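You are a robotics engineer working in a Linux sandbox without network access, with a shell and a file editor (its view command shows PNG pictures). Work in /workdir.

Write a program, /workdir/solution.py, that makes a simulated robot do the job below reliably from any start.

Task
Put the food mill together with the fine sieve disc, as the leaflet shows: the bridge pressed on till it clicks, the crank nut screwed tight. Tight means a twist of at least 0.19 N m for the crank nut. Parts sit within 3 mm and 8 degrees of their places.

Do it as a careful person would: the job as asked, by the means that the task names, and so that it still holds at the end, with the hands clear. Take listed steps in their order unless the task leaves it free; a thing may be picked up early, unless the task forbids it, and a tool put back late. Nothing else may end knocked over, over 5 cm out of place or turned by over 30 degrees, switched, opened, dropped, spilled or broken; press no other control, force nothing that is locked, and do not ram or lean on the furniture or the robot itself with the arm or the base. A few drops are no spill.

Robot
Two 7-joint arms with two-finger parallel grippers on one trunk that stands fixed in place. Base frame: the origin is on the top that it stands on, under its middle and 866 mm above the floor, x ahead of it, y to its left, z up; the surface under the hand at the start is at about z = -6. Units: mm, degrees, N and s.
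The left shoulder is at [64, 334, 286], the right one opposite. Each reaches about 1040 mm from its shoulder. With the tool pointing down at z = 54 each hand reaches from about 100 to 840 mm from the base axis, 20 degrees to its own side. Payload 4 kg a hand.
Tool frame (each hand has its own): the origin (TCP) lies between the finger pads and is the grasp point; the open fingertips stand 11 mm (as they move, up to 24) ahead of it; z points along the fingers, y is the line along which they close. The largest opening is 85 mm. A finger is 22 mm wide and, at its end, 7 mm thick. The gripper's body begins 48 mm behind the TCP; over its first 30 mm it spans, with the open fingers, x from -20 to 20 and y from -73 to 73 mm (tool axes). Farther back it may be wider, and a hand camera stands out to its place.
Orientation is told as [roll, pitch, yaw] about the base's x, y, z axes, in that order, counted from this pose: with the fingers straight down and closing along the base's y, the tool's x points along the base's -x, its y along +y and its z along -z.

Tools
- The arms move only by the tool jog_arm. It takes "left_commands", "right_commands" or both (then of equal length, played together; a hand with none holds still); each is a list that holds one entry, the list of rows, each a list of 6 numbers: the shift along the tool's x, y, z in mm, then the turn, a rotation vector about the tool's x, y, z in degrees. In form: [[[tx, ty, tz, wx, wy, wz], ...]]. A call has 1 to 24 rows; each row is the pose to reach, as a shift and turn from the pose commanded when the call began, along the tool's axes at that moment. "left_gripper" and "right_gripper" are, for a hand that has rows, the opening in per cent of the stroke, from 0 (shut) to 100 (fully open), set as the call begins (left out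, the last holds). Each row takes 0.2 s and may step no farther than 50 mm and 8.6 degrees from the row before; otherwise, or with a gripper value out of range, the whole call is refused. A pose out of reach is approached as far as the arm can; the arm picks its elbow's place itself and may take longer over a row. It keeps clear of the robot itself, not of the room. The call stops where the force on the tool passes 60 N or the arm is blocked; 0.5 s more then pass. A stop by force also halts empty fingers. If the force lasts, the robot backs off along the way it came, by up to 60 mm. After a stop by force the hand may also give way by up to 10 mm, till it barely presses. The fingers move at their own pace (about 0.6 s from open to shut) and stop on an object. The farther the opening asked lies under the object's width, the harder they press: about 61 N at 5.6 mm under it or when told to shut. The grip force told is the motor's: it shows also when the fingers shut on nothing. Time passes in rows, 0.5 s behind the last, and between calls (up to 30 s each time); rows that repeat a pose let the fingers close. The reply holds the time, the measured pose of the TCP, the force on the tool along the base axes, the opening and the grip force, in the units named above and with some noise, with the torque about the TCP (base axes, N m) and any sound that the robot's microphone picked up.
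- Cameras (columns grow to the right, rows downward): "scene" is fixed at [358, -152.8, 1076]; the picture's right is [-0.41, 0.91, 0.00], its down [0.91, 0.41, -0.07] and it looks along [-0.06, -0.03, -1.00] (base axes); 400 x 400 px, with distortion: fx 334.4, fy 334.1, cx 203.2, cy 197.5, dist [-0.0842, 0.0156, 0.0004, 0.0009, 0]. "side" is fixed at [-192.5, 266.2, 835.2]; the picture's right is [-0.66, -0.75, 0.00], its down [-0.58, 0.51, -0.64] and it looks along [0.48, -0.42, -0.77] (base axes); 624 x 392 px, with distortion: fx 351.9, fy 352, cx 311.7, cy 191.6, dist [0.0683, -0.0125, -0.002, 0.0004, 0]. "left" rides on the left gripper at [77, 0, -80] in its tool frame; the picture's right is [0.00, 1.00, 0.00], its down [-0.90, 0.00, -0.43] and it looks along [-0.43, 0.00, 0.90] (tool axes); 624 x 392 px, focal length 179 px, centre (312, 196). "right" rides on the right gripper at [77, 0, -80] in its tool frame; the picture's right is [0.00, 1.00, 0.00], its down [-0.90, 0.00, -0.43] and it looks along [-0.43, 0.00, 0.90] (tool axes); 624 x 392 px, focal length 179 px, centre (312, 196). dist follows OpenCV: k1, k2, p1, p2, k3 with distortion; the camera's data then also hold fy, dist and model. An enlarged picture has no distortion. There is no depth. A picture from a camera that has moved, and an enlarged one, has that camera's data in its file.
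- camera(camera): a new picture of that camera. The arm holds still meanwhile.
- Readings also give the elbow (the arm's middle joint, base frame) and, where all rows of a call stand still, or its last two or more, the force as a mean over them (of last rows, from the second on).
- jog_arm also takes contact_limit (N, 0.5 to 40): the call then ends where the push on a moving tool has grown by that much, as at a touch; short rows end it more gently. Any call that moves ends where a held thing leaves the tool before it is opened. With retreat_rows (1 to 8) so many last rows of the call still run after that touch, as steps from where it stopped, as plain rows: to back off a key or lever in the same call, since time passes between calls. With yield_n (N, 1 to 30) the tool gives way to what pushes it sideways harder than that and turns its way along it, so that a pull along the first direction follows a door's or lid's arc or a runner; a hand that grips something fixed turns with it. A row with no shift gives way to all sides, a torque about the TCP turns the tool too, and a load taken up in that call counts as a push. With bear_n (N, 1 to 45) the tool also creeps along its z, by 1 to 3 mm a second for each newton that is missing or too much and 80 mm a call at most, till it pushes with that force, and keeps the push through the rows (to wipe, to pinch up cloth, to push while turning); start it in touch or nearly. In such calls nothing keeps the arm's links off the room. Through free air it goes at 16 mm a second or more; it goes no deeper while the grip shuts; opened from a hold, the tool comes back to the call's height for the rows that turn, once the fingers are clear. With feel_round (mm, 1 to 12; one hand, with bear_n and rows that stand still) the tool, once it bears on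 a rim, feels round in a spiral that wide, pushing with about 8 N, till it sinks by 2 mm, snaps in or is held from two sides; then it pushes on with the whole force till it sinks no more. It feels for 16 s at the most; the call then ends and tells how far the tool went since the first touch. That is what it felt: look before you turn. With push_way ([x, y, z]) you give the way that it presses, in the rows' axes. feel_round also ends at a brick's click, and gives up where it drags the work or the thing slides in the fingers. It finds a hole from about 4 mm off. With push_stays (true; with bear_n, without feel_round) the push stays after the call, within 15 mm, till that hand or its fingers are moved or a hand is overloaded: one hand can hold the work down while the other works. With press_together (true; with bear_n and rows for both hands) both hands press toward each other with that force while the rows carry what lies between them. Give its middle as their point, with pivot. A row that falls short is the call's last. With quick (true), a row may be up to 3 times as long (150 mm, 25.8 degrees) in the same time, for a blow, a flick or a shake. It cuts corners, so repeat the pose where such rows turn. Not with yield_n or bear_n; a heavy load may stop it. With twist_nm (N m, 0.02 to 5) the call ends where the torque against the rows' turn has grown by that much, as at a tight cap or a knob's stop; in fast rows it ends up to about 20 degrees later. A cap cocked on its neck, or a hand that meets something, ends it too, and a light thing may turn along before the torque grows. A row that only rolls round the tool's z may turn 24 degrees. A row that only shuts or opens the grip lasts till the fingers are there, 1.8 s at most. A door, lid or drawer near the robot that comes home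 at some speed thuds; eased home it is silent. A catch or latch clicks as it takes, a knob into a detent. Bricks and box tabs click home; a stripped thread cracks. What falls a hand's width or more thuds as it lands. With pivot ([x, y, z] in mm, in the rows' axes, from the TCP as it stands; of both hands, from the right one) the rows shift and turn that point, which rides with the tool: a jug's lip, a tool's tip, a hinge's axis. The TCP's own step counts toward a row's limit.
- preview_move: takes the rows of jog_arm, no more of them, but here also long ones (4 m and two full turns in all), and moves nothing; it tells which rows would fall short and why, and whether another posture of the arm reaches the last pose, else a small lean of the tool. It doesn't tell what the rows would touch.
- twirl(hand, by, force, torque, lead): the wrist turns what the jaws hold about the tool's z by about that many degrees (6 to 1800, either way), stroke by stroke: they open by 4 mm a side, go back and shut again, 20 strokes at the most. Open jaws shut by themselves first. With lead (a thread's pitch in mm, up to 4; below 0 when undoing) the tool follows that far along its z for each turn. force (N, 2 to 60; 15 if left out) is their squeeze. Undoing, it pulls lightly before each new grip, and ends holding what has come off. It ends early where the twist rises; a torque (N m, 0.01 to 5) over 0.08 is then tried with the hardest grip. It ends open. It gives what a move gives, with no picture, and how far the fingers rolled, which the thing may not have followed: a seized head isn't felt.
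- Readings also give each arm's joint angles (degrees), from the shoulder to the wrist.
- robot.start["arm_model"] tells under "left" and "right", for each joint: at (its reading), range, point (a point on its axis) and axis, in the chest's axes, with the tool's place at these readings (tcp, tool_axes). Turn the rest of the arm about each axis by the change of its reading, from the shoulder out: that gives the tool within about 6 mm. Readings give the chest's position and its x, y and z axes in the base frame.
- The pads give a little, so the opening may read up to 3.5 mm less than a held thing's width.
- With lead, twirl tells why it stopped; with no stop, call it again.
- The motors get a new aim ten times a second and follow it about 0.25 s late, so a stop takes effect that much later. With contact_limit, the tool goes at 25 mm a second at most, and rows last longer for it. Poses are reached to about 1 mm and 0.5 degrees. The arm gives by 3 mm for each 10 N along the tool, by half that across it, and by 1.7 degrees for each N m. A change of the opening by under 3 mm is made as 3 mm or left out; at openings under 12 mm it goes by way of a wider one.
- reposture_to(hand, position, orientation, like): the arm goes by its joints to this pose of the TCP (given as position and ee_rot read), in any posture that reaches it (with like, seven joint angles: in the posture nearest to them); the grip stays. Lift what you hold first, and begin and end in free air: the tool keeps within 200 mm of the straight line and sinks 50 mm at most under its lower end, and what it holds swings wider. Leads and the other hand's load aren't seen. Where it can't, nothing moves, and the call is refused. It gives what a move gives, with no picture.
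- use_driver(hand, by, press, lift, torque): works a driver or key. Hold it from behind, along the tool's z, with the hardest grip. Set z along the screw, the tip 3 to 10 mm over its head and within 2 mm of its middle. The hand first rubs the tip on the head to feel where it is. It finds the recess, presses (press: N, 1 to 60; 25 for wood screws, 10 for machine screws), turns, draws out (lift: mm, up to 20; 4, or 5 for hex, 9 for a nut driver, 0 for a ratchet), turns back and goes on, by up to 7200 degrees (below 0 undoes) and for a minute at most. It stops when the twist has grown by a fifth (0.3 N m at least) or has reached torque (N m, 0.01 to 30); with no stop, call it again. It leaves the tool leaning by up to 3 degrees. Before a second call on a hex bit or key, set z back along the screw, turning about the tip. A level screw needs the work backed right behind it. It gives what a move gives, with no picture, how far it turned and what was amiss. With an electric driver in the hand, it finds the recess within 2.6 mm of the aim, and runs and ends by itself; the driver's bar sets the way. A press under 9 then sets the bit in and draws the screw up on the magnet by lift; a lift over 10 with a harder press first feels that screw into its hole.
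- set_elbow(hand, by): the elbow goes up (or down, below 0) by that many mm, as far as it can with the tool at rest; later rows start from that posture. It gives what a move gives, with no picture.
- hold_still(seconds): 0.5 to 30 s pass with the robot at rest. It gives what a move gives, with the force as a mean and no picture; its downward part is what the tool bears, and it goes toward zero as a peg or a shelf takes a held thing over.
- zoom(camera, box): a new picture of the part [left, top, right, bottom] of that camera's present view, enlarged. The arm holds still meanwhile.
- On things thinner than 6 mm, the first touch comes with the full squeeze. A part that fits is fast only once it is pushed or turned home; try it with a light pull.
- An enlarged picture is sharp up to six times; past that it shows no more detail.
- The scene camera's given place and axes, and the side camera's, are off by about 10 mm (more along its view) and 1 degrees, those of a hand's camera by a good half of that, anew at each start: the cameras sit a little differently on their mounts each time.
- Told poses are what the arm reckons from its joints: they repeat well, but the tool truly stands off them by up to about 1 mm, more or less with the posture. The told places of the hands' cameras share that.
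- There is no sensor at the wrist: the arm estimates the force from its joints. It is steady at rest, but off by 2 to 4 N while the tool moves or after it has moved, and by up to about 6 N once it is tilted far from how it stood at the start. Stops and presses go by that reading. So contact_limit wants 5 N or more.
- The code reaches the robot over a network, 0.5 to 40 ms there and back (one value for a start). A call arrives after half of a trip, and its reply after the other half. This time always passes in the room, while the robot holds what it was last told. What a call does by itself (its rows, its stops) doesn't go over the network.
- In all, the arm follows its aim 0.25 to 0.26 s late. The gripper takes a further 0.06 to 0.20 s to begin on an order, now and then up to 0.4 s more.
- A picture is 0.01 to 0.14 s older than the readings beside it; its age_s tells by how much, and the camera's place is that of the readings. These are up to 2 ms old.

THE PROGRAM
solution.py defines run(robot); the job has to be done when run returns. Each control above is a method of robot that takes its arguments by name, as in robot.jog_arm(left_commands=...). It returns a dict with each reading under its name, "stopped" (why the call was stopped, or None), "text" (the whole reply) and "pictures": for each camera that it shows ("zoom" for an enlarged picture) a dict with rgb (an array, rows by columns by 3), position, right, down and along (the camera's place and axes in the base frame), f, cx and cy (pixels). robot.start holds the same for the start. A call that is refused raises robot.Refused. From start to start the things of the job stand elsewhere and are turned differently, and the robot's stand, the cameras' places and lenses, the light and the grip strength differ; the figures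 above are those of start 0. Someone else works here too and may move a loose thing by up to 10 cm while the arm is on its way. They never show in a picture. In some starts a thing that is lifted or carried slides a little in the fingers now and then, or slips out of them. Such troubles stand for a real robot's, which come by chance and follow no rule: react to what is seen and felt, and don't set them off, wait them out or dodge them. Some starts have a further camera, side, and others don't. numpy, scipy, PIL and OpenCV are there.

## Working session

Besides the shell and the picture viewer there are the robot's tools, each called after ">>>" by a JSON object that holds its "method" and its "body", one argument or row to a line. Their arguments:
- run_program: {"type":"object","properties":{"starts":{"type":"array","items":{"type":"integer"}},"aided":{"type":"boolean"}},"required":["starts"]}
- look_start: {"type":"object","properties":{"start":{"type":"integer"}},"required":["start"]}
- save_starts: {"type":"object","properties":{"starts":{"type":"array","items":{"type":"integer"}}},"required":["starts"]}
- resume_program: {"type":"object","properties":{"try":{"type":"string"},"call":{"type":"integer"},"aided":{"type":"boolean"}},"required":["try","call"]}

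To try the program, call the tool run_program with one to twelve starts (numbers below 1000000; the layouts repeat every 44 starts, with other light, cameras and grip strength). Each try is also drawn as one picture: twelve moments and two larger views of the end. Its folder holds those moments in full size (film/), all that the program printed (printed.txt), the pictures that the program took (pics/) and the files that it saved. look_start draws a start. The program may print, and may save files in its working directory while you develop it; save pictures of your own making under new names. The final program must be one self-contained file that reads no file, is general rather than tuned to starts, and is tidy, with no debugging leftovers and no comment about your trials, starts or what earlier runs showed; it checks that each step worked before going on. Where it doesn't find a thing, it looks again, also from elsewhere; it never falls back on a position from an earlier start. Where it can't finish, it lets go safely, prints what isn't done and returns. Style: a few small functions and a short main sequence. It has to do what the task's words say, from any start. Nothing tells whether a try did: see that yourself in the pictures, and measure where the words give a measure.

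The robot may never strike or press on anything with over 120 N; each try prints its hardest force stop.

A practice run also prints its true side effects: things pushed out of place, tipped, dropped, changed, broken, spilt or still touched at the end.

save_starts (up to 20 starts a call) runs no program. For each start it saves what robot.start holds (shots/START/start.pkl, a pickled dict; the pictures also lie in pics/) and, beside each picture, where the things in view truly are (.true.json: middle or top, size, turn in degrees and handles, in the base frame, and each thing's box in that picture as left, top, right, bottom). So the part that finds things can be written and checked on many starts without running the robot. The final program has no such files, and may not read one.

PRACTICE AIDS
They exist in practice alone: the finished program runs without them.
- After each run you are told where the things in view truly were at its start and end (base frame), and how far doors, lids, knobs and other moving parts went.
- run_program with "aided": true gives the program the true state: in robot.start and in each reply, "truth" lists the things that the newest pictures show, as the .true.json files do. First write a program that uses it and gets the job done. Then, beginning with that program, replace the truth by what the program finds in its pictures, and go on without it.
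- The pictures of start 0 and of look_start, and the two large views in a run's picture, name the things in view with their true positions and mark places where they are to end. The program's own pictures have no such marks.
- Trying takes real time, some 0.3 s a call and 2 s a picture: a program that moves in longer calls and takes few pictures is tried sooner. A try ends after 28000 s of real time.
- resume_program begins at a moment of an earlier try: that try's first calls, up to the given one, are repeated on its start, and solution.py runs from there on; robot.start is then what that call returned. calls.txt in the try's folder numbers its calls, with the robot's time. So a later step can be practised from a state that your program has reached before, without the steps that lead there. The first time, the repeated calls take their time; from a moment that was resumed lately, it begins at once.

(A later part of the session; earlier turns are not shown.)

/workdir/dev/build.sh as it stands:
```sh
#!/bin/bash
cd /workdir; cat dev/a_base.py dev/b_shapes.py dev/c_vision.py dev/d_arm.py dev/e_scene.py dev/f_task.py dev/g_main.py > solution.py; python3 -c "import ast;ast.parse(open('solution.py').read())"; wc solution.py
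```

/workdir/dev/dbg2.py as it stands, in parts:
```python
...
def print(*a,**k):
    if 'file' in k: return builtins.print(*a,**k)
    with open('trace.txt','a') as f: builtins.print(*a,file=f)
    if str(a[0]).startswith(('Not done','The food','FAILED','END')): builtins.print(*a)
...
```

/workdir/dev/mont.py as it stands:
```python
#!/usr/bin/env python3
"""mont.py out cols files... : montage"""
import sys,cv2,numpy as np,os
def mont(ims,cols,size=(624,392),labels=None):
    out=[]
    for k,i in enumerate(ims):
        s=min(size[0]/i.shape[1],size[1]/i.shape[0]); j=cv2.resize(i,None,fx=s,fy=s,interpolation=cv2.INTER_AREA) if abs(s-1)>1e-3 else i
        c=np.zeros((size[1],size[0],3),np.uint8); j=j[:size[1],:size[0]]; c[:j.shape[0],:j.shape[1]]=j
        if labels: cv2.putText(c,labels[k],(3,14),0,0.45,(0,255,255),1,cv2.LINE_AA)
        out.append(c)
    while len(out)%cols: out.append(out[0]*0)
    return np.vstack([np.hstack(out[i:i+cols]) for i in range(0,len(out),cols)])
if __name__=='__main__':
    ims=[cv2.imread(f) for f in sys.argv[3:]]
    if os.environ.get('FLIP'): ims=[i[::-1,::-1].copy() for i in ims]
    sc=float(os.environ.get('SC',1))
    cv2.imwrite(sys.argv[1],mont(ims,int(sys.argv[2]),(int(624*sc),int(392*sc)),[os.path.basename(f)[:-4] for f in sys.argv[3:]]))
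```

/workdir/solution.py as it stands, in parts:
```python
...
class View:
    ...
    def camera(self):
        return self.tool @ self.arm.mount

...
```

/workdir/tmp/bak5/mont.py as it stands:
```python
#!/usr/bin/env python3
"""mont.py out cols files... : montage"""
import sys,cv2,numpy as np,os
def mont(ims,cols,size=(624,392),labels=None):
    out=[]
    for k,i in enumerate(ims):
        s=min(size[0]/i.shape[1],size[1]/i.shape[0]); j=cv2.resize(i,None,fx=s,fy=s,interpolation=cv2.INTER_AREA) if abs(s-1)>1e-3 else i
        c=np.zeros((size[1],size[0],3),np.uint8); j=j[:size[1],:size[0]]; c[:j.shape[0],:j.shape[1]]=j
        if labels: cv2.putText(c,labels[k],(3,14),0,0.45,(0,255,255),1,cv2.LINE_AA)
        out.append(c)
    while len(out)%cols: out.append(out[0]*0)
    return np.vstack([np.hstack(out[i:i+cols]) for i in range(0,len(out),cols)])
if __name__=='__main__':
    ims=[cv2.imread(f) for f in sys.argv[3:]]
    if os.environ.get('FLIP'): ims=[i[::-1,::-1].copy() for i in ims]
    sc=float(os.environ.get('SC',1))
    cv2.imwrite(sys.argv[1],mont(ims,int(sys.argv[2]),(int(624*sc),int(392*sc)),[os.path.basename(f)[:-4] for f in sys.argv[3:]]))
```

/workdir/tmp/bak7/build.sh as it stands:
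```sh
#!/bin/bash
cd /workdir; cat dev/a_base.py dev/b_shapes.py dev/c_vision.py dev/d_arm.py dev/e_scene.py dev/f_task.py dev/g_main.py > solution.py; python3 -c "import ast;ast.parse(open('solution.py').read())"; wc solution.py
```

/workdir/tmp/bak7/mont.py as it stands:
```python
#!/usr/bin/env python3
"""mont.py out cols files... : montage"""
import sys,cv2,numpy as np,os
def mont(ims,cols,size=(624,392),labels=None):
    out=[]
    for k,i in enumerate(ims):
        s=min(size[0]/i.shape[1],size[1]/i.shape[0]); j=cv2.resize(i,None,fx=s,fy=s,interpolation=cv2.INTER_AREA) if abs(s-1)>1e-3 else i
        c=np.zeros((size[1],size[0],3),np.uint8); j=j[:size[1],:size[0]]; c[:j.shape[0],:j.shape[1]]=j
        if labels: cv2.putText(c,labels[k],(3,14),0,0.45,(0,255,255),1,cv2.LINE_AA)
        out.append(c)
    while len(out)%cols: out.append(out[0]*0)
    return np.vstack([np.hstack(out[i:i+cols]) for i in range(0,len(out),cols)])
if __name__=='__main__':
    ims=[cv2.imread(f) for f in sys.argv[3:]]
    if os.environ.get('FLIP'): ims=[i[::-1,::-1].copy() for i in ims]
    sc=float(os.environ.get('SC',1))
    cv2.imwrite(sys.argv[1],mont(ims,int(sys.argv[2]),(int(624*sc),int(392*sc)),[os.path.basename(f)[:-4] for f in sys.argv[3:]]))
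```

>>> {"method": "run_program", "body": {
  "starts": [440,442,444,447,448,453,455,456,457,458]
}}

```text
start 440: the program ran to its end; ended at 1614 s after 776 calls; force stops 0; side effects: none; picture: runs/055_start440/film.png
truly, at the start (base frame, mm): food mill pan middle [346.0, -70.0, 47.0], turned -81.0 degrees; fine sieve disc middle [168.0, 180.0, 21.0], turned -136.0 degrees; mill paddle middle [334.0, -265.0, 48.0], turned -52.0 degrees; mill crank middle [391.0, -415.0, 36.0], turned -80.0 degrees; mill bridge middle [470.0, -335.0, 20.0], turned -80.0 degrees; crank nut middle [261.0, -474.0, 13.0], turned 109.0 degrees; nutcracker lever middle [655.0, 117.0, 189.0], turned to -0.0 degrees (shut 0.0, open 62.0); hazelnut cup middle [376.0, -571.0, 31.0], turned -111.0 degrees; food mill leaflet middle [619.0, -178.0, 126.0], turned -81.0 degrees; oat cup middle [402.0, -729.0, 31.0], turned -111.0 degrees; muesli bowl middle [592.0, -663.0, 22.0], turned 99.0 degrees; food mill right board middle [384.0, -351.0, 15.0], turned -80.0 degrees; citrus press lever middle [623.0, 365.0, 319.0], turned to -0.0 degrees (shut 0.0, open 65.0)
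truly, at the end (base frame, mm): food mill pan middle [342.0, -69.0, 47.0], turned -79.0 degrees; fine sieve disc middle [384.0, -61.0, 36.0], turned -126.0 degrees; mill paddle middle [396.0, -59.0, 72.0], turned -81.0 degrees; mill crank middle [416.0, -53.0, 120.0], turned 14.0 degrees; mill bridge middle [385.0, -61.0, 94.0], turned 101.0 degrees; crank nut middle [386.0, -61.0, 118.0], turned 177.0 degrees; spinner lid middle [579.0, 652.0, 153.0], turned to -0.0 degrees (shut 0.0, open 100.0); hazelnut cup middle [376.0, -571.0, 31.0], turned -111.0 degrees; raclette pan middle [291.0, 576.0, 5.0], turned 9.0 degrees; citrus press lever middle [623.0, 365.0, 319.0], turned to -0.0 degrees (shut 0.0, open 65.0); raclette pan middle [387.0, 591.0, 5.0], turned 9.0 degrees; raclette grill power button middle [296.0, 715.0, 21.0], slid to -0.0 (shut 0.0, open 3.0); oat cup middle [402.0, -729.0, 31.0], turned -111.0 degrees; raclette pan middle [194.0, 560.0, 5.0], turned 9.0 degrees; spinner basket middle [580.0, 652.0, 76.0], turned to -0.0 degrees (shut 0.0, open 360.0); juice glass middle [212.0, 359.0, 37.0], turned 99.0 degrees
truly, parts that move: nutcracker lever turns from 0 (shut) to 62 (open) degrees: -0 at the start, -0 to -0 on the way, -0 at the end; citrus press lever turns from 0 (shut) to 65 (open) degrees: -0 at the start, -0 to -0 on the way, -0 at the end; spinner lid turns from 0 (shut) to 100 (open) degrees: -0 at the start, -0 to -0 on the way, -0 at the end; raclette grill power button slides from 0 (shut) to 3 (open) mm: -0 at the start, -0 to -0 on the way, -0 at the end; spinner basket turns from 0 (shut) to 360 (open) degrees: -0 at the start, -0 to -0 on the way, -0 at the end; salad spinner crank turns from 0 (shut) to 360 (open) degrees: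 -0 at the start, -0 to -0 on the way, -0 at the end; nut mill crank turns from 0 (shut) to 360 (open) degrees: 0 at the start, 0 to 0 on the way, 0 at the end
put in the fine sieve disc: the fingers missed it
put in the fine sieve disc: it slipped out of the fingers
put in the fine sieve disc: it slipped out of the fingers
put in the fine sieve disc: the fingers missed it
put in the paddle: it slides in the fingers
put in the paddle: it slipped out of the fingers
put on the bridge: it slipped out of the fingers
press the bridge till it clicks: the fingers did not meet the bridge
press the bridge till it clicks: the fingers did not meet the bridge
press the bridge till it clicks: the fingers did not meet the bridge
The food mill is put together.

start 442: the program ran to its end; ended at 1092 s after 525 calls; force stops 0; side effects: none; picture: runs/055_start442/film.png
truly, at the start (base frame, mm): food mill pan middle [319.0, 1.0, 53.0], turned -83.0 degrees; fine sieve disc middle [151.0, 210.0, 25.0], turned 109.0 degrees; mill paddle middle [314.0, -216.0, 60.0], turned -62.0 degrees; mill crank middle [371.0, -338.0, 40.0], turned -82.0 degrees; mill bridge middle [450.0, -262.0, 24.0], turned -82.0 degrees; crank nut middle [218.0, -376.0, 4.0], turned 14.0 degrees; nutcracker lever middle [643.0, 198.0, 213.0], turned to -0.0 degrees (shut 0.0, open 62.0); food mill leaflet middle [598.0, -97.0, 130.0], turned -82.0 degrees; hazelnut cup middle [349.0, -486.0, 35.0], turned -112.0 degrees; muesli bowl middle [563.0, -582.0, 27.0], turned 98.0 degrees; oat cup middle [372.0, -644.0, 35.0], turned -112.0 degrees; food mill right board middle [366.0, -274.0, 18.0], turned -82.0 degrees; nutcracker middle [611.0, 193.0, 36.0], turned -82.0 degrees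; citrus press lever middle [610.0, 446.0, 321.0], turned to -0.0 degrees (shut 0.0, open 65.0)
truly, at the end (base frame, mm): food mill pan middle [313.0, 4.0, 53.0], turned -81.0 degrees; fine sieve disc middle [357.0, 10.0, 41.0], turned -110.0 degrees; mill paddle middle [369.0, 12.0, 78.0], turned -84.0 degrees; mill crank middle [390.0, 18.0, 127.0], turned 11.0 degrees; mill bridge middle [357.0, 11.0, 100.0], turned 99.0 degrees; crank nut middle [359.0, 11.0, 125.0], turned -62.0 degrees; citrus press lever middle [610.0, 446.0, 321.0], turned to -0.0 degrees (shut 0.0, open 65.0); oat cup middle [372.0, -644.0, 35.0], turned -112.0 degrees; hazelnut cup middle [349.0, -486.0, 35.0], turned -112.0 degrees; spinner lid middle [570.0, 733.0, 157.0], turned to -0.0 degrees (shut 0.0, open 100.0); raclette pan middle [281.0, 661.0, 9.0], turned 8.0 degrees; juice glass middle [200.0, 446.0, 42.0], turned 98.0 degrees; raclette pan middle [378.0, 676.0, 9.0], turned 8.0 degrees; spinner basket middle [572.0, 733.0, 80.0], turned to -0.0 degrees (shut 0.0, open 360.0); muesli bowl middle [563.0, -582.0, 27.0], turned 98.0 degrees; coarse sieve disc middle [337.0, 326.0, 25.0], turned -82.0 degrees
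truly, parts that move: nutcracker lever turns from 0 (shut) to 62 (open) degrees: -0 at the start, -0 to -0 on the way, -0 at the end; citrus press lever turns from 0 (shut) to 65 (open) degrees: -0 at the start, -0 to -0 on the way, -0 at the end; spinner lid turns from 0 (shut) to 100 (open) degrees: -0 at the start, -0 to -0 on the way, -0 at the end; spinner basket turns from 0 (shut) to 360 (open) degrees: -0 at the start, -0 to -0 on the way, -0 at the end; salad spinner crank turns from 0 (shut) to 360 (open) degrees: -0 at the start, -0 to -0 on the way, -0 at the end
The food mill is put together.

start 444: the program ran to its end; ended at 1089 s after 514 calls; force stops 0; side effects: none; picture: runs/055_start444/film.png
truly, at the start (base frame, mm): food mill pan middle [279.0, 198.0, 54.0], turned -95.0 degrees; fine sieve disc middle [199.0, 395.0, 26.0], turned -114.0 degrees; mill paddle middle [297.0, -7.0, 52.0], turned 163.0 degrees; mill crank middle [269.0, -141.0, 39.0], turned -92.0 degrees; mill bridge middle [364.0, -81.0, 23.0], turned -92.0 degrees; crank nut middle [107.0, -181.0, 5.0], turned -177.0 degrees; nutcracker lever middle [635.0, 336.0, 210.0], turned to -0.0 degrees (shut 0.0, open 62.0); citrus press lever middle [652.0, 586.0, 339.0], turned to -0.0 degrees (shut 0.0, open 65.0); food mill leaflet middle [549.0, 49.0, 131.0], turned -93.0 degrees; nutcracker middle [603.0, 337.0, 36.0], turned -92.0 degrees; citrus press middle [611.0, 587.0, 98.0], turned -92.0 degrees; food mill right board middle [276.0, -77.0, 18.0], turned -92.0 degrees; coarse sieve disc middle [357.0, 519.0, 26.0], turned -92.0 degrees; food mill left board middle [298.0, 466.0, 4.0], turned -92.0 degrees; hazelnut cup middle [220.0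, -282.0, 36.0], turned -122.0 degrees; salad spinner crank middle [657.0, 706.0, 29.0], turned to -0.0 degrees (shut 0.0, open 360.0)
truly, at the end (base frame, mm): food mill pan middle [278.0, 204.0, 54.0], turned -98.0 degrees; fine sieve disc middle [323.0, 197.0, 42.0], turned 129.0 degrees; mill paddle middle [335.0, 196.0, 79.0], turned -100.0 degrees; mill crank middle [356.0, 196.0, 129.0], turned -4.0 degrees; mill bridge middle [323.0, 198.0, 101.0], turned -98.0 degrees; crank nut middle [324.0, 198.0, 126.0], turned -148.0 degrees; citrus press lever middle [652.0, 586.0, 339.0], turned to -0.0 degrees (shut 0.0, open 65.0); juice glass middle [245.0, 661.0, 41.0], turned 88.0 degrees; coarse sieve disc middle [357.0, 519.0, 26.0], turned -92.0 degrees; oat cup middle [214.0, -442.0, 36.0], turned -122.0 degrees; food mill left board middle [298.0, 466.0, 4.0], turned -92.0 degrees; muesli bowl middle [413.0, -416.0, 24.0], turned 88.0 degrees; nutcracker lever middle [635.0, 336.0, 210.0], turned to -0.0 degrees (shut 0.0, open 62.0); oat flaker crank middle [647.0, -455.0, 95.0], turned to 0.0 degrees (shut 0.0, open 360.0)
truly, parts that move: nutcracker lever turns from 0 (shut) to 62 (open) degrees: -0 at the start, -0 to -0 on the way, -0 at the end; citrus press lever turns from 0 (shut) to 65 (open) degrees: -0 at the start, -0 to -0 on the way, -0 at the end; salad spinner crank turns from 0 (shut) to 360 (open) degrees: -0 at the start, -0 to -0 on the way, -0 at the end; oat flaker crank turns from 0 (shut) to 360 (open) degrees: 0 at the start, 0 to 0 on the way, 0 at the end
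The food mill is put together.

start 447: the program ran to its end; ended at 2287 s after 1002 calls; force stops 0; side effects: none; picture: runs/055_start447/film.png
truly, at the start (base frame, mm): food mill pan middle [374.0, 115.0, 51.0], turned -88.0 degrees; fine sieve disc middle [231.0, 338.0, 25.0], turned -49.0 degrees; mill paddle middle [348.0, -118.0, 51.0], turned 169.0 degrees; mill crank middle [347.0, -214.0, 39.0], turned -92.0 degrees; mill bridge middle [435.0, -152.0, 24.0], turned -92.0 degrees; crank nut middle [203.0, -101.0, 10.0], turned -106.0 degrees; hazelnut cup middle [299.0, -355.0, 35.0], turned -122.0 degrees; food mill leaflet middle [619.0, -49.0, 130.0], turned -94.0 degrees; food mill right board middle [353.0, -150.0, 19.0], turned -92.0 degrees; muesli bowl middle [493.0, -487.0, 26.0], turned 88.0 degrees; oat cup middle [294.0, -515.0, 35.0], turned -122.0 degrees; oat flaker crank middle [727.0, -524.0, 95.0], turned to 0.0 degrees (shut 0.0, open 360.0); nutcracker lever middle [713.0, 266.0, 224.0], turned to -0.0 degrees (shut 0.0, open 62.0)
truly, at the end (base frame, mm): food mill pan middle [372.0, 115.0, 51.0], turned -86.0 degrees; fine sieve disc middle [414.0, 118.0, 39.0], turned 167.0 degrees; mill paddle middle [426.0, 119.0, 75.0], turned -89.0 degrees; mill crank middle [446.0, 122.0, 123.0], turned 7.0 degrees; mill bridge middle [415.0, 118.0, 97.0], turned 93.0 degrees; crank nut middle [416.0, 119.0, 120.0], turned -106.0 degrees; juice glass middle [317.0, 589.0, 43.0], turned 88.0 degrees; oat cup middle [294.0, -515.0, 35.0], turned -122.0 degrees; coarse sieve disc middle [423.0, 445.0, 25.0], turned -96.0 degrees; muesli bowl middle [493.0, -487.0, 26.0], turned 88.0 degrees; citrus press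 lever middle [721.0, 516.0, 326.0], turned to -0.0 degrees (shut 0.0, open 65.0); food mill left board middle [355.0, 398.0, 4.0], turned -96.0 degrees; hazelnut cup middle [299.0, -355.0, 35.0], turned -122.0 degrees; raclette pan middle [337.0, 789.0, 9.0], turned -2.0 degrees; raclette pan middle [239.0, 792.0, 9.0], turned -2.0 degrees; raclette pan middle [435.0, 786.0, 9.0], turned -2.0 degrees
truly, parts that move: oat flaker crank turns from 0 (shut) to 360 (open) degrees: 0 at the start, 0 to 0 on the way, 0 at the end; nutcracker lever turns from 0 (shut) to 62 (open) degrees: -0 at the start, -0 to -0 on the way, -0 at the end; citrus press lever turns from 0 (shut) to 65 (open) degrees: -0 at the start, -0 to -0 on the way, -0 at the end
put on the crank: it slipped out of the fingers
put on the crank: it slipped out of the fingers
put on the crank: it slipped out of the fingers
put on the crank: the fingers missed it
put on the crank: something is in the way of the fingers
put on the crank: something is in the way of the fingers
put on the crank: something is in the way of the fingers
put on the crank: something is in the way of the fingers
The food mill is put together.

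start 448: the program ran to its end; ended at 1363 s after 640 calls; force stops 0; side effects: none; picture: runs/055_start448/film.png
truly, at the start (base frame, mm): food mill pan middle [364.0, 181.0, 44.0], turned -93.0 degrees; fine sieve disc middle [236.0, 374.0, 18.0], turned 37.0 degrees; mill paddle middle [313.0, -12.0, 50.0], turned -74.0 degrees; mill crank middle [341.0, -143.0, 31.0], turned -94.0 degrees; mill bridge middle [429.0, -85.0, 16.0], turned -94.0 degrees; crank nut middle [268.0, -98.0, 9.0], turned 138.0 degrees; nutcracker lever middle [709.0, 321.0, 198.0], turned to -0.0 degrees (shut 0.0, open 62.0); citrus press lever middle [728.0, 571.0, 328.0], turned to -0.0 degrees (shut 0.0, open 65.0); food mill right board middle [350.0, -80.0, 10.0], turned -94.0 degrees; food mill left board middle [349.0, 450.0, -3.0], turned -89.0 degrees; food mill leaflet middle [610.0, 26.0, 123.0], turned -93.0 degrees; coarse sieve disc middle [408.0, 506.0, 18.0], turned -89.0 degrees; nutcracker middle [677.0, 323.0, 28.0], turned -93.0 degrees; hazelnut cup middle [292.0, -295.0, 28.0], turned -123.0 degrees
truly, at the end (base frame, mm): food mill pan middle [387.0, 183.0, 44.0], turned -68.0 degrees; fine sieve disc middle [426.0, 199.0, 33.0], turned -83.0 degrees; mill paddle middle [438.0, 203.0, 68.0], turned -71.0 degrees; mill crank middle [455.0, 213.0, 116.0], turned 25.0 degrees; mill bridge middle [427.0, 199.0, 90.0], turned -68.0 degrees; crank nut middle [428.0, 200.0, 113.0], turned -40.0 degrees; juice glass middle [322.0, 649.0, 30.0], turned 87.0 degrees; oat cup middle [285.0, -455.0, 28.0], turned -123.0 degrees; coarse sieve disc middle [408.0, 506.0, 18.0], turned -89.0 degrees; food mill left board middle [349.0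, 450.0, -3.0], turned -89.0 degrees; citrus press lever middle [728.0, 571.0, 328.0], turned to -0.0 degrees (shut 0.0, open 65.0); muesli bowl middle [484.0, -430.0, 20.0], turned 87.0 degrees
truly, parts that move: nutcracker lever turns from 0 (shut) to 62 (open) degrees: -0 at the start, -0 to -0 on the way, -0 at the end; citrus press lever turns from 0 (shut) to 65 (open) degrees: -0 at the start, -0 to -0 on the way, -0 at the end; oat flaker crank turns from 0 (shut) to 360 (open) degrees: 0 at the start, 0 to 0 on the way, 0 at the end
screw the crank nut tight: the fingers missed it
screw the crank nut tight: the pan is not where it should be
The food mill is put together.

start 453: the program ran to its end; ended at 1022 s after 511 calls; force stops 0; side effects: none; picture: runs/055_start453/film.png
truly, at the start (base frame, mm): food mill pan middle [335.0, 158.0, 54.0], turned -92.0 degrees; fine sieve disc middle [239.0, 363.0, 26.0], turned 28.0 degrees; mill paddle middle [280.0, -11.0, 53.0], turned -62.0 degrees; mill crank middle [320.0, -172.0, 41.0], turned -90.0 degrees; mill bridge middle [409.0, -114.0, 25.0], turned -90.0 degrees; crank nut middle [243.0, -130.0, 18.0], turned 162.0 degrees; nutcracker lever middle [663.0, 314.0, 202.0], turned to -0.0 degrees (shut 0.0, open 62.0); citrus press lever middle [670.0, 564.0, 332.0], turned to -0.0 degrees (shut 0.0, open 65.0); food mill right board middle [325.0, -114.0, 19.0], turned -90.0 degrees; nutcracker middle [632.0, 314.0, 35.0], turned -90.0 degrees; food mill leaflet middle [592.0, -7.0, 131.0], turned -88.0 degrees; hazelnut cup middle [277.0, -321.0, 36.0], turned -120.0 degrees; food mill left board middle [333.0, 434.0, 4.0], turned -89.0 degrees; coarse sieve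 disc middle [393.0, 487.0, 26.0], turned -89.0 degrees
truly, at the end (base frame, mm): food mill pan middle [333.0, 160.0, 54.0], turned -92.0 degrees; fine sieve disc middle [378.0, 157.0, 42.0], turned -43.0 degrees; mill paddle middle [390.0, 156.0, 79.0], turned -99.0 degrees; mill crank middle [412.0, 157.0, 130.0], turned -3.0 degrees; mill bridge middle [379.0, 158.0, 103.0], turned -93.0 degrees; crank nut middle [380.0, 158.0, 127.0], turned 37.0 degrees; juice glass middle [262.0, 622.0, 38.0], turned 90.0 degrees; citrus press lever middle [670.0, 564.0, 332.0], turned to -0.0 degrees (shut 0.0, open 65.0); oat cup middle [278.0, -481.0, 36.0], turned -120.0 degrees; coarse sieve disc middle [393.0, 487.0, 26.0], turned -89.0 degrees; food mill left board middle [333.0, 434.0, 4.0], turned -89.0 degrees; muesli bowl middle [476.0, -447.0, 24.0], turned 90.0 degrees; hazelnut cup middle [277.0, -321.0, 36.0], turned -120.0 degrees; raclette pan middle [275.0, 824.0, 9.0], turned 0.0 degrees
truly, parts that move: nutcracker lever turns from 0 (shut) to 62 (open) degrees: -0 at the start, -0 to -0 on the way, -0 at the end; citrus press lever turns from 0 (shut) to 65 (open) degrees: -0 at the start, -0 to -0 on the way, -0 at the end; oat flaker crank turns from 0 (shut) to 360 (open) degrees: 0 at the start, 0 to 0 on the way, 0 at the end
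The food mill is put together.

start 455: the program ran to its end; ended at 1331 s after 627 calls; force stops 0; side effects: none; picture: runs/055_start455/film.png
truly, at the start (base frame, mm): food mill pan middle [376.0, 126.0, 44.0], turned -101.0 degrees; fine sieve disc middle [287.0, 345.0, 18.0], turned 141.0 degrees; mill paddle middle [323.0, -114.0, 45.0], turned 82.0 degrees; mill crank middle [316.0, -193.0, 34.0], turned -98.0 degrees; mill bridge middle [417.0, -145.0, 18.0], turned -98.0 degrees; crank nut middle [202.0, -127.0, 11.0], turned 56.0 degrees; nut mill crank middle [714.0, -170.0, 89.0], turned to 0.0 degrees (shut 0.0, open 360.0); food mill leaflet middle [602.0, -28.0, 124.0], turned -98.0 degrees; food mill right board middle [330.0, -132.0, 13.0], turned -98.0 degrees; hazelnut cup middle [253.0, -330.0, 29.0], turned -128.0 degrees; muesli bowl middle [431.0, -483.0, 21.0], turned 82.0 degrees; oat flaker crank middle [660.0, -546.0, 89.0], turned to 0.0 degrees (shut 0.0, open 360.0); nutcracker lever middle [728.0, 242.0, 197.0], turned to -0.0 degrees (shut 0.0, open 62.0)
truly, at the end (base frame, mm): food mill pan middle [373.0, 128.0, 44.0], turned -101.0 degrees; fine sieve disc middle [415.0, 119.0, 33.0], turned -157.0 degrees; mill paddle middle [426.0, 117.0, 68.0], turned -104.0 degrees; mill crank middle [446.0, 115.0, 116.0], turned -9.0 degrees; mill bridge middle [415.0, 119.0, 90.0], turned 79.0 degrees; crank nut middle [417.0, 120.0, 113.0], turned -177.0 degrees; juice glass middle [375.0, 606.0, 36.0], turned 82.0 degrees; oat cup middle [230.0, -489.0, 29.0], turned -128.0 degrees; muesli bowl middle [431.0, -483.0, 21.0], turned 82.0 degrees; coarse sieve disc middle [476.0, 453.0, 18.0], turned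 -98.0 degrees; food mill left board middle [407.0, 406.0, -3.0], turned -98.0 degrees; hazelnut cup middle [253.0, -330.0, 29.0], turned -128.0 degrees; oat flaker crank middle [660.0, -546.0, 89.0], turned to 0.0 degrees (shut 0.0, open 360.0); raclette pan middle [321.0, 817.0, 3.0], turned -8.0 degrees
truly, parts that move: nut mill crank turns from 0 (shut) to 360 (open) degrees: 0 at the start, 0 to 0 on the way, 0 at the end; oat flaker crank turns from 0 (shut) to 360 (open) degrees: 0 at the start, 0 to 0 on the way, 0 at the end; nutcracker lever turns from 0 (shut) to 62 (open) degrees: -0 at the start, -0 to -0 on the way, -0 at the end; citrus press lever turns from 0 (shut) to 65 (open) degrees: -0 at the start, -0 to -0 on the way, -0 at the end
put in the fine sieve disc: it slipped out of the fingers
The food mill is put together.

start 456: the program ran to its end; ended at 1219 s after 575 calls; force stops 0; side effects: none; picture: runs/055_start456/film.png
truly, at the start (base frame, mm): food mill pan middle [347.0, 76.0, 43.0], turned -96.0 degrees; fine sieve disc middle [290.0, 388.0, 18.0], turned 110.0 degrees; mill paddle middle [355.0, -113.0, 43.0], turned -129.0 degrees; mill crank middle [319.0, -246.0, 31.0], turned -99.0 degrees; mill bridge middle [411.0, -198.0, 15.0], turned -99.0 degrees; crank nut middle [176.0, -200.0, -3.0], turned 78.0 degrees; nutcracker lever middle [742.0, 181.0, 217.0], turned to -0.0 degrees (shut 0.0, open 62.0); food mill leaflet middle [597.0, -138.0, 123.0], turned -100.0 degrees; food mill right board middle [333.0, -185.0, 10.0], turned -99.0 degrees; food mill left board middle [406.0, 351.0, -4.0], turned -97.0 degrees; nutcracker middle [709.0, 187.0, 31.0], turned -99.0 degrees;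 nut mill crank middle [716.0, -230.0, 87.0], turned to 0.0 degrees (shut 0.0, open 360.0); coarse sieve disc middle [476.0, 400.0, 18.0], turned -97.0 degrees; hazelnut cup middle [253.0, -382.0, 28.0], turned -129.0 degrees
truly, at the end (base frame, mm): food mill pan middle [337.0, 74.0, 43.0], turned -101.0 degrees; fine sieve disc middle [379.0, 66.0, 32.0], turned 143.0 degrees; mill paddle middle [390.0, 63.0, 67.0], turned -106.0 degrees; mill crank middle [411.0, 61.0, 115.0], turned -9.0 degrees; mill bridge middle [380.0, 66.0, 89.0], turned -101.0 degrees; crank nut middle [381.0, 66.0, 113.0], turned -80.0 degrees; juice glass middle [391.0, 552.0, 31.0], turned 81.0 degrees; oat cup middle [227.0, -540.0, 28.0], turned -129.0 degrees; muesli bowl middle [428.0, -538.0, 18.0], turned 81.0 degrees; hazelnut cup middle [253.0, -382.0, 28.0], turned -129.0 degrees; raclette pan middle [340.0, 764.0, 1.0], turned -9.0 degrees; raclette pan middle [437.0, 748.0, 1.0], turned -9.0 degrees; coarse sieve disc middle [476.0, 400.0, 18.0], turned -97.0 degrees; oat flaker crank middle [656.0, -605.0, 87.0], turned to 0.0 degrees (shut 0.0, open 360.0); raclette cheese slice middle [238.0, 809.0, -2.0]; food mill left board middle [406.0, 351.0, -4.0], turned -97.0 degrees
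truly, parts that move: nutcracker lever turns from 0 (shut) to 62 (open) degrees: -0 at the start, -0 to -0 on the way, -0 at the end; nut mill crank turns from 0 (shut) to 360 (open) degrees: 0 at the start, 0 to 0 on the way, 0 at the end; oat flaker crank turns from 0 (shut) to 360 (open) degrees: 0 at the start, 0 to 0 on the way, 0 at the end; citrus press lever turns from 0 (shut) to 65 (open) degrees: -0 at the start, -0 to -0 on the way, -0 at the end
The food mill is put together.

start 457: the program ran to its end; ended at 1499 s after 688 calls; force stops 0; side effects: none; picture: runs/055_start457/film.png
truly, at the start (base frame, mm): food mill pan middle [335.0, 11.0, 51.0], turned -84.0 degrees; fine sieve disc middle [156.0, 192.0, 25.0], turned 126.0 degrees; mill paddle middle [332.0, -197.0, 59.0], turned -58.0 degrees; mill crank middle [394.0, -317.0, 40.0], turned -78.0 degrees; mill bridge middle [466.0, -237.0, 24.0], turned -78.0 degrees; crank nut middle [242.0, -294.0, 9.0], turned -137.0 degrees; hazelnut cup middle [382.0, -471.0, 35.0], turned -110.0 degrees; food mill right board middle [386.0, -253.0, 19.0], turned -78.0 degrees; nutcracker lever middle [652.0, 222.0, 207.0], turned to -0.0 degrees (shut 0.0, open 62.0); food mill leaflet middle [631.0, -115.0, 130.0], turned -81.0 degrees; oat cup middle [410.0, -628.0, 35.0], turned -110.0 degrees; muesli bowl middle [599.0, -560.0, 24.0], turned 100.0 degrees; nutcracker middle [621.0, 217.0, 35.0], turned -80.0 degrees
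truly, at the end (base frame, mm): food mill pan middle [332.0, 11.0, 51.0], turned -83.0 degrees; fine sieve disc middle [375.0, 16.0, 40.0], turned 110.0 degrees; mill paddle middle [387.0, 17.0, 75.0], turned -87.0 degrees; mill crank middle [407.0, 21.0, 123.0], turned 9.0 degrees; mill bridge middle [375.0, 16.0, 97.0], turned 96.0 degrees; crank nut middle [377.0, 16.0, 121.0], turned 130.0 degrees; citrus press lever middle [615.0, 470.0, 336.0], turned to -0.0 degrees (shut 0.0, open 65.0); oat cup middle [410.0, -628.0, 35.0], turned -110.0 degrees; hazelnut cup middle [382.0, -479.0, 35.0], turned -110.0 degrees; spinner lid middle [563.0, 755.0, 157.0], turned to -0.0 degrees (shut 0.0, open 100.0); juice glass middle [202.0, 456.0, 43.0], turned 100.0 degrees; raclette pan middle [276.0, 674.0, 9.0], turned 10.0 degrees; raclette pan middle [372.0, 691.0, 9.0], turned 10.0 degrees; spinner basket middle [564.0, 755.0, 80.0], turned to -0.0 degrees (shut 0.0, open 360.0); coarse sieve disc middle [340.0, 337.0, 25.0], turned -81.0 degrees; salad spinner crank middle [594.0, 588.0, 28.0], turned to -0.0 degrees (shut 0.0, open 360.0)
truly, parts that move: nutcracker lever turns from 0 (shut) to 62 (open) degrees: -0 at the start, -0 to -0 on the way, -0 at the end; citrus press lever turns from 0 (shut) to 65 (open) degrees: -0 at the start, -0 to -0 on the way, -0 at the end; spinner lid turns from 0 (shut) to 100 (open) degrees: -0 at the start, -0 to -0 on the way, -0 at the end; spinner basket turns from 0 (shut) to 360 (open) degrees: -0 at the start, -0 to -0 on the way, -0 at the end; salad spinner crank turns from 0 (shut) to 360 (open) degrees: -0 at the start, -0 to -0 on the way, -0 at the end
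put on the crank nut: it slipped out of the fingers
The food mill is put together.

start 458: the program ran to its end; ended at 1587 s after 728 calls; force stops 0; side effects: none; picture: runs/055_start458/film.png
truly, at the start (base frame, mm): food mill pan middle [339.0, 66.0, 48.0], turned -104.0 degrees; fine sieve disc middle [297.0, 275.0, 21.0], turned -173.0 degrees; mill paddle middle [255.0, -111.0, 55.0], turned -85.0 degrees; mill crank middle [258.0, -244.0, 35.0], turned -105.0 degrees; mill bridge middle [357.0, -205.0, 20.0], turned -105.0 degrees; crank nut middle [117.0, -211.0, 5.0], turned 12.0 degrees; nutcracker lever middle [708.0, 141.0, 192.0], turned to -0.0 degrees (shut 0.0, open 62.0); food mill leaflet middle [569.0, -121.0, 126.0], turned -104.0 degrees; food mill right board middle [279.0, -184.0, 14.0], turned -105.0 degrees; nutcracker middle [679.0, 148.0, 29.0], turned -104.0 degrees; food mill left board middle [408.0, 343.0, -1.0], turned -102.0 degrees; coarse sieve disc middle [479.0, 380.0, 21.0], turned -102.0 degrees; citrus press lever middle [779.0, 381.0, 338.0], turned to -0.0 degrees (shut 0.0, open 65.0); hazelnut cup middle [182.0, -383.0, 31.0], turned -134.0 degrees
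truly, at the end (base frame, mm): food mill pan middle [339.0, 66.0, 48.0], turned -104.0 degrees; fine sieve disc middle [381.0, 56.0, 36.0], turned 128.0 degrees; mill paddle middle [393.0, 52.0, 72.0], turned -105.0 degrees; mill crank middle [414.0, 50.0, 120.0], turned -10.0 degrees; mill bridge middle [382.0, 55.0, 94.0], turned -104.0 degrees; crank nut middle [384.0, 55.0, 118.0], turned -127.0 degrees; juice glass middle [395.0, 537.0, 36.0], turned 76.0 degrees; muesli bowl middle [345.0, -552.0, 21.0], turned 76.0 degrees; oat flaker crank middle [566.0, -637.0, 91.0], turned to 0.0 degrees (shut 0.0, open 360.0); oat cup middle [145.0, -538.0, 31.0], turned -134.0 degrees; raclette pan middle [361.0, 752.0, 5.0], turned -14.0 degrees; hazelnut cup middle [182.0, -383.0, 31.0], turned -134.0 degrees; raclette pan middle [456.0, 729.0, 5.0], turned -14.0 degrees; coarse sieve disc middle [479.0, 380.0, 21.0], turned -102.0 degrees; food mill left board middle [408.0, 343.0, -1.0], turned -102.0 degrees
truly, parts that move: nutcracker lever turns from 0 (shut) to 62 (open) degrees: -0 at the start, -0 to -0 on the way, -0 at the end; citrus press lever turns from 0 (shut) to 65 (open) degrees: -0 at the start, -0 to -0 on the way, -0 at the end; oat flaker crank turns from 0 (shut) to 360 (open) degrees: 0 at the start, 0 to 0 on the way, 0 at the end
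put on the crank: it slipped out of the fingers
put on the crank: it slipped out of the fingers
put on the crank: it slipped out of the fingers
put on the crank: something is in the way of the fingers
put on the crank: something is in the way of the fingers
The food mill is put together.
```

```bash
cd /workdir && python - <<'E'
exec(open('/workdir/dev/off.py').read())
fs=sorted(glob.glob('runs/055_start448/pics/*_zoom.png'),key=lambda f:int(os.path.basename(f).split('_')[0]))
fs=fs[-25:]
cv2.imwrite('tmp/m.png',mont([cv2.imread(f) for f in fs],5,(312,196),[os.path.basename(f)[:3] for f in fs]))
E
awk '$1>300{printf "%s:%s%s ",$1,$2,($4=="jog_arm"?"":$4)}' runs/055_start448/calls.txt; ls runs/055_start448/film
```

```text
301:730.4 302:732.5 303:735.8 304:738.7 305:740.1 306:741.6 307:743.0 308:744.5hold_still 309:746.0 310:751.7 311:754.4 312:756.2 313:756.2zoom 314:759.5 315:760.9 316:762.4 317:763.8 318:765.1 319:766.5 320:767.9 321:769.3 322:770.6 323:772.0 324:773.3 325:774.8 326:776.1 327:780.8 328:784.0 329:785.3 330:786.9 331:788.2 332:789.6 333:790.9 334:792.3 335:793.6 336:795.0 337:796.3 338:797.6 339:799.0 340:800.3 341:805.1 342:808.2 343:809.6 344:811.5 345:812.9 346:814.2 347:815.5 348:816.9 349:818.2 350:819.6 351:820.9 352:822.3 353:823.6 354:825.2 355:829.9 356:833.2 357:834.5 358:836.1 359:837.4 360:838.8 361:840.1 362:841.4 363:842.8 364:844.1 365:845.5 366:846.8 367:848.2 368:849.7 369:854.5 370:857.6 371:858.6 372:859.9 373:861.5 374:862.8 375:864.1 376:865.5 377:866.8 378:868.2 379:869.5 380:870.9 381:872.2 382:873.6 383:874.9 384:879.7 385:883.0 386:884.3 387:885.8 388:887.2 389:888.5 390:889.9 391:891.2 392:892.6 393:893.9 394:895.3 395:896.6 396:898.0 397:899.7 398:904.5 399:907.6 400:909.2 401:910.7 402:912.0 403:913.4 404:914.7 405:916.1 406:917.4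 407:918.8 408:920.1 409:921.5 410:922.8 411:924.4 412:929.1 413:932.2 414:933.6 415:935.1 416:936.5 417:937.8 418:939.2 419:940.5 420:941.9 421:943.3 422:944.7 423:946.0 424:947.4 425:948.9 426:953.6 427:956.8 428:958.1 429:959.7 430:961.0 431:962.4 432:963.7 433:965.0 434:966.4 435:967.7 436:969.1 437:970.4 438:971.8 439:973.1 440:977.9 441:981.0 442:982.4 443:983.9 444:985.3 445:987.4 446:988.8 447:990.1 448:992.2 449:993.2 450:998.0 451:999.8 452:1000.7 453:1005.5 454:1007.0 455:1008.0 456:1009.5 457:1009.5zoom 458:1014.4 459:1015.3 460:1015.3zoom 461:1032.8 462:1033.7 463:1033.8zoom 464:1038.6 465:1039.5 466:1039.5zoom 467:1044.5 468:1045.4 469:1045.5zoom 470:1049.5 471:1050.4 472:1050.5zoom 473:1055.3 474:1058.2 475:1059.2 476:1059.2zoom 477:1090.5 478:1091.5 479:1091.5zoom 480:1096.3 481:1098.1 482:1099.0 483:1099.0zoom 484:1104.0 485:1105.7 486:1105.7zoom 487:1110.5 488:1111.5 489:1111.5zoom 490:1128.9 491:1132.7 492:1133.6 493:1139.1 494:1141.6 495:1144.2 496:1144.2zoom 497:1147.6 498:1149.0 499:1150.5 500:1151.8 501:1153.2 502:1155.3 503:1156.3 504:1157.7 505:1158.6 506:1160.1 507:1160.2zoom 508:1164.0 509:1164.9 510:1165.0zoom 511:1172.0 512:1176.9 513:1178.8 514:1179.7 515:1184.1 516:1187.3 517:1190.1 518:1191.4 519:1193.0 520:1194.3 521:1195.8hold_still 522:1197.4 523:1202.2 524:1204.7 525:1206.5 526:1206.6zoom 527:1209.8 528:1211.2 529:1212.7 530:1214.0 531:1215.4 532:1216.7 533:1218.1 534:1219.5 535:1220.9 536:1222.2 537:1223.0 538:1223.7 539:1224.7 540:1226.0 541:1226.8 542:1227.7 543:1229.0 544:1230.6 545:1231.3 546:1232.1 547:1233.0 548:1233.7 549:1234.5 550:1235.3 551:1236.0 552:1236.9 553:1237.6 554:1238.6 555:1240.3 556:1245.1 557:1248.4 558:1249.8 559:1251.3 560:1252.1 561:1252.8 562:1253.5 563:1254.3 564:1255.0 565:1255.8 566:1256.5 567:1257.3 568:1258.0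 569:1258.9 570:1259.6 571:1260.3 572:1261.1 573:1261.8 574:1262.6 575:1263.3 576:1264.2 577:1264.9 578:1265.7 579:1266.6 580:1267.4 581:1268.1 582:1268.8 583:1269.6 584:1270.3 585:1271.1 586:1271.8 587:1272.8 588:1275.0 589:1275.7 590:1276.7 591:1278.0 592:1279.5 593:1280.3 594:1281.0 595:1282.0 596:1283.9 597:1284.7 598:1285.6 599:1287.0 600:1288.5 601:1289.3 602:1290.0 603:1291.0 604:1293.3 605:1295.5 606:1296.8 607:1299.0 608:1300.3 609:1304.7 610:1305.7 611:1306.6 612:1308.1 613:1309.0 614:1310.6 615:1310.6zoom 616:1314.4 617:1315.4 618:1315.4zoom 619:1322.2 620:1327.0 621:1328.2 622:1329.9 623:1330.0zoom 624:1333.2 625:1334.6 626:1336.1 627:1338.1 628:1339.4 629:1341.6 630:1342.5 631:1343.9 632:1344.8 633:1346.6 634:1346.6zoom 635:1350.4 636:1351.4 637:1351.4zoom 638:1361.3 639:1362.3 640:1363.2 00_0s.png
01_26s.png
02_67s.png
03_121s.png
04_211s.png
05_292s.png
06_434s.png
07_571s.png
08_792s.png
09_981s.png
10_1275s.png
11_1363s.png
```

View /workdir/tmp/m.png

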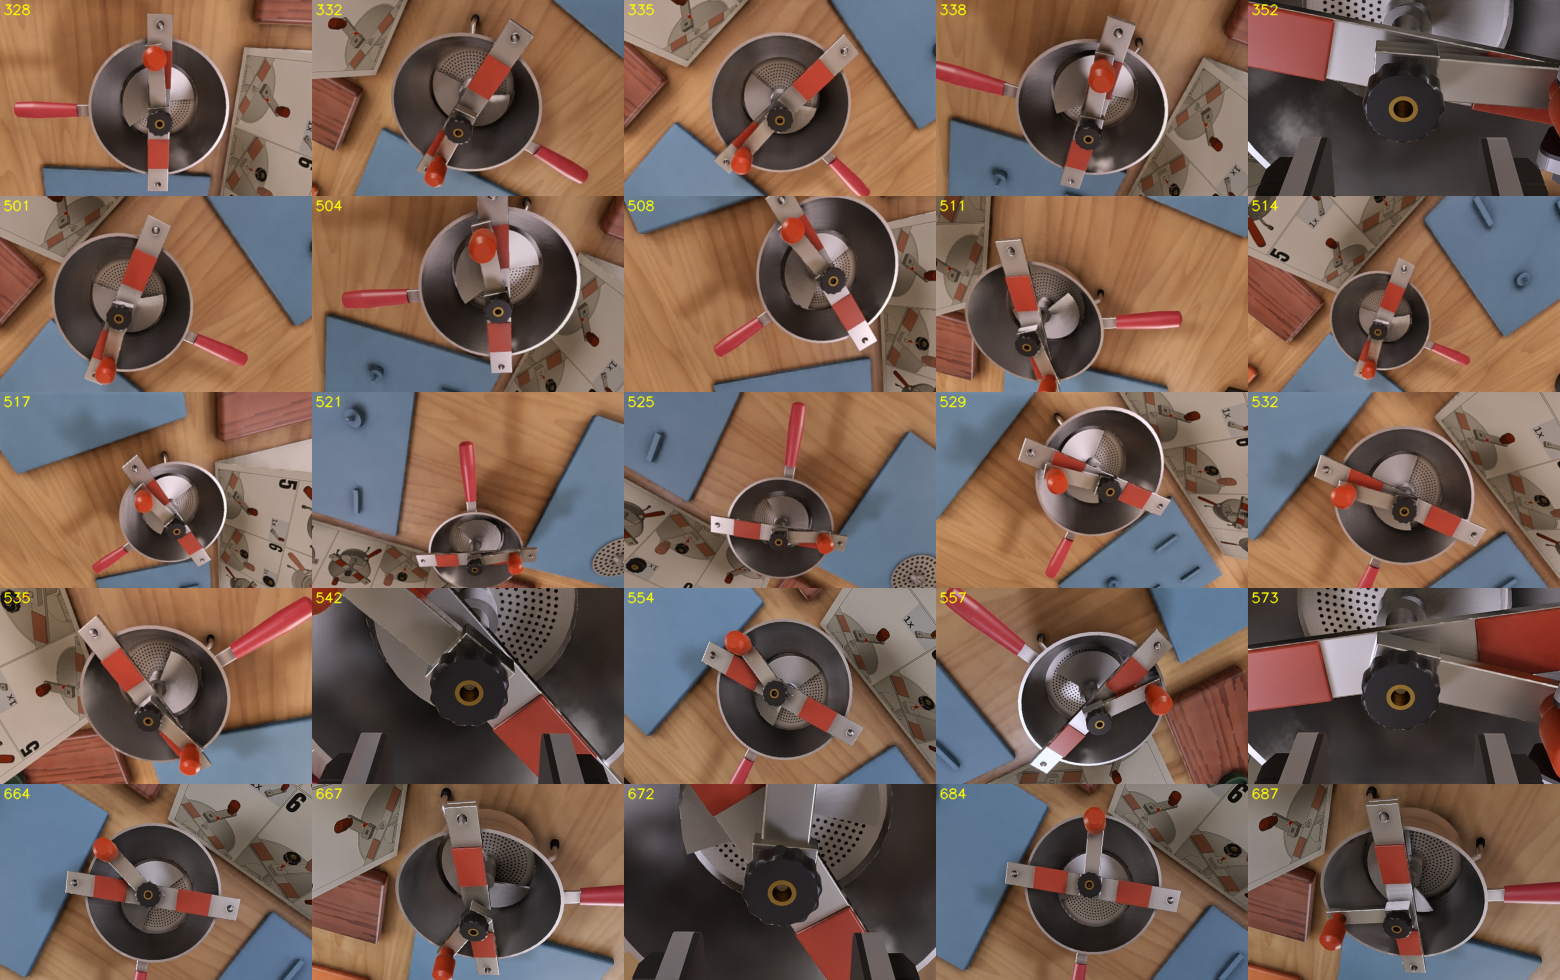

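>>> {"method": "save_starts", "body": {
  "starts": [448,440,457,447,458]
}}

```text
shots/448: start.pkl, pics/000_scene.true.json, pics/000_right.true.json, pics/000_left.true.json, pics/000_side.true.json
shots/440: start.pkl, pics/000_scene.true.json, pics/000_right.true.json, pics/000_left.true.json, pics/000_side.true.json
shots/457: start.pkl, pics/000_scene.true.json, pics/000_right.true.json, pics/000_left.true.json, pics/000_side.true.json
shots/447: start.pkl, pics/000_scene.true.json, pics/000_right.true.json, pics/000_left.true.json, pics/000_side.true.json
shots/458: start.pkl, pics/000_scene.true.json, pics/000_right.true.json, pics/000_left.true.json, pics/000_side.true.json
```

```bash
cd /workdir && python - <<'E'
exec(open('/workdir/dev/off.py').read())
fs=sorted(glob.glob('runs/055_start448/film/*.png'))[6:]
ims=[cv2.imread(f) for f in fs];print(ims[0].shape)
cv2.imwrite('tmp/m.png',mont([cv2.resize(i,(520,520),interpolation=cv2.INTER_CUBIC) for i in ims],3,(520,520),[os.path.basename(f) for f in fs]))
E
```

```text
(400, 640, 3)
```

View /workdir/tmp/m.png

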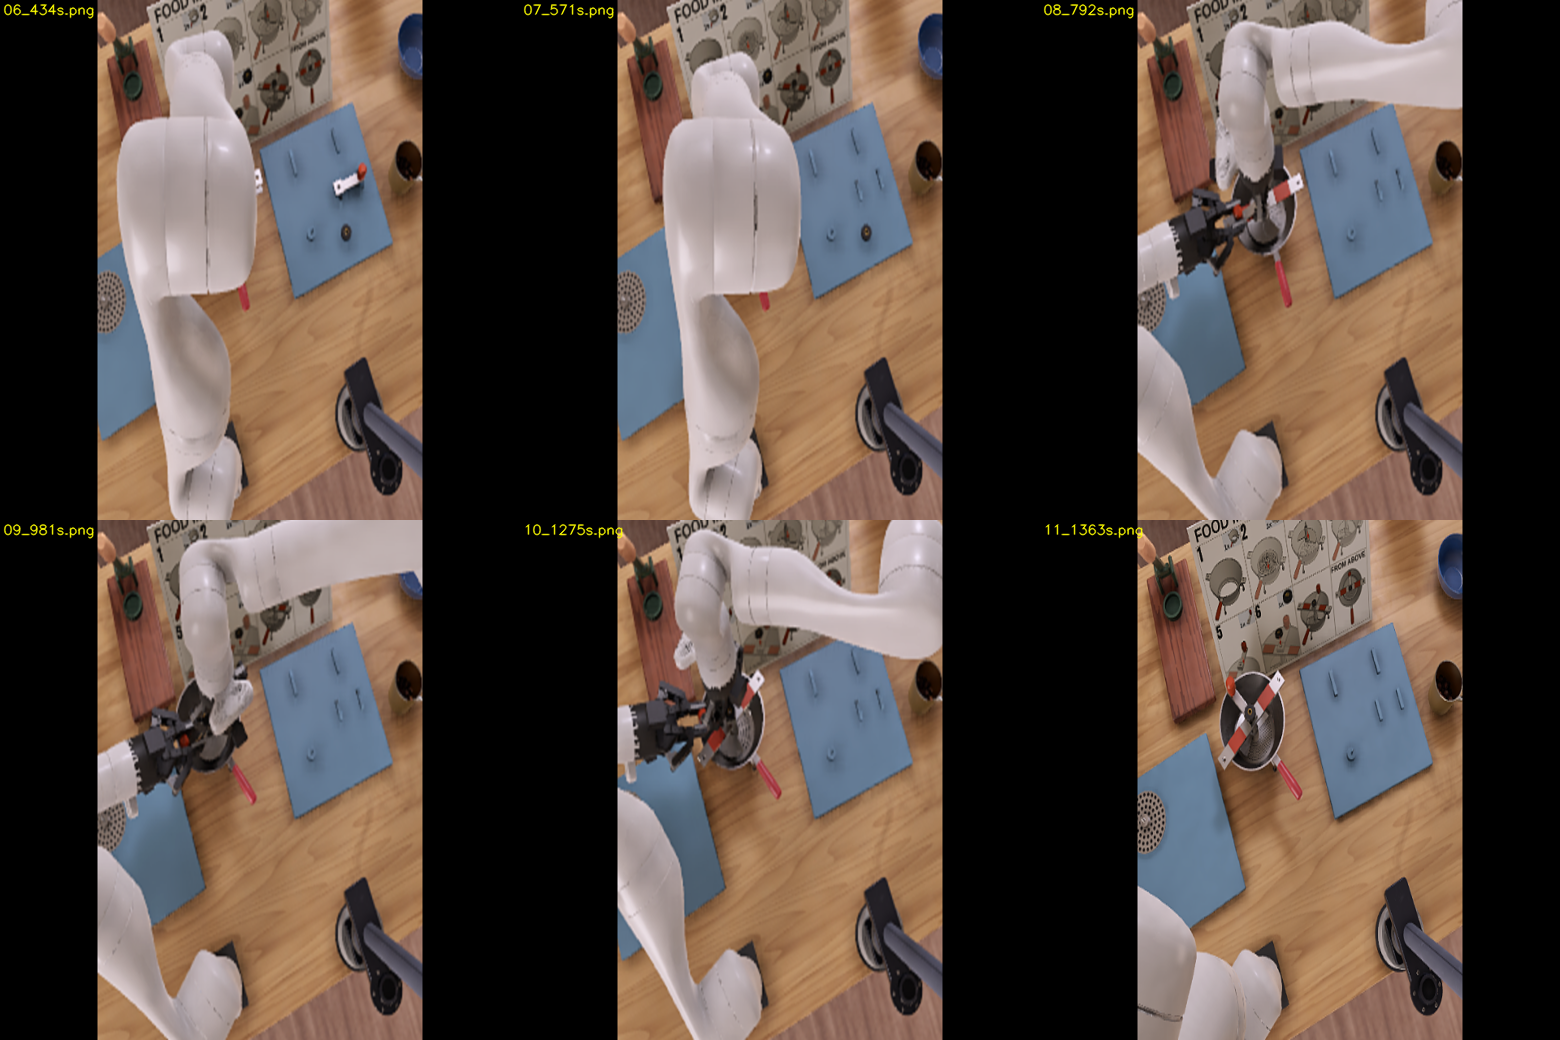

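```bash
cd /workdir && cat > tmp/peek.py <<'E'
def run(robot):
    r=robot.camera(camera='right')
    for k in ('right_position','right_ee_rot','right_grip_width','right_contact_force','left_position','left_ee_rot','left_grip_width','left_contact_force'): print(k,r[k],end='; ')
    print()
    for t in r.get('truth',[]):
        if t['name'] in ('crank nut','mill crank','mill bridge','food mill pan'): print(t['name'],t['centre'],t['yaw'],t.get('tilt'))
    robot.camera(camera='left')
E
cp tmp/peek.py solution.py
```

```text
(no output)
```

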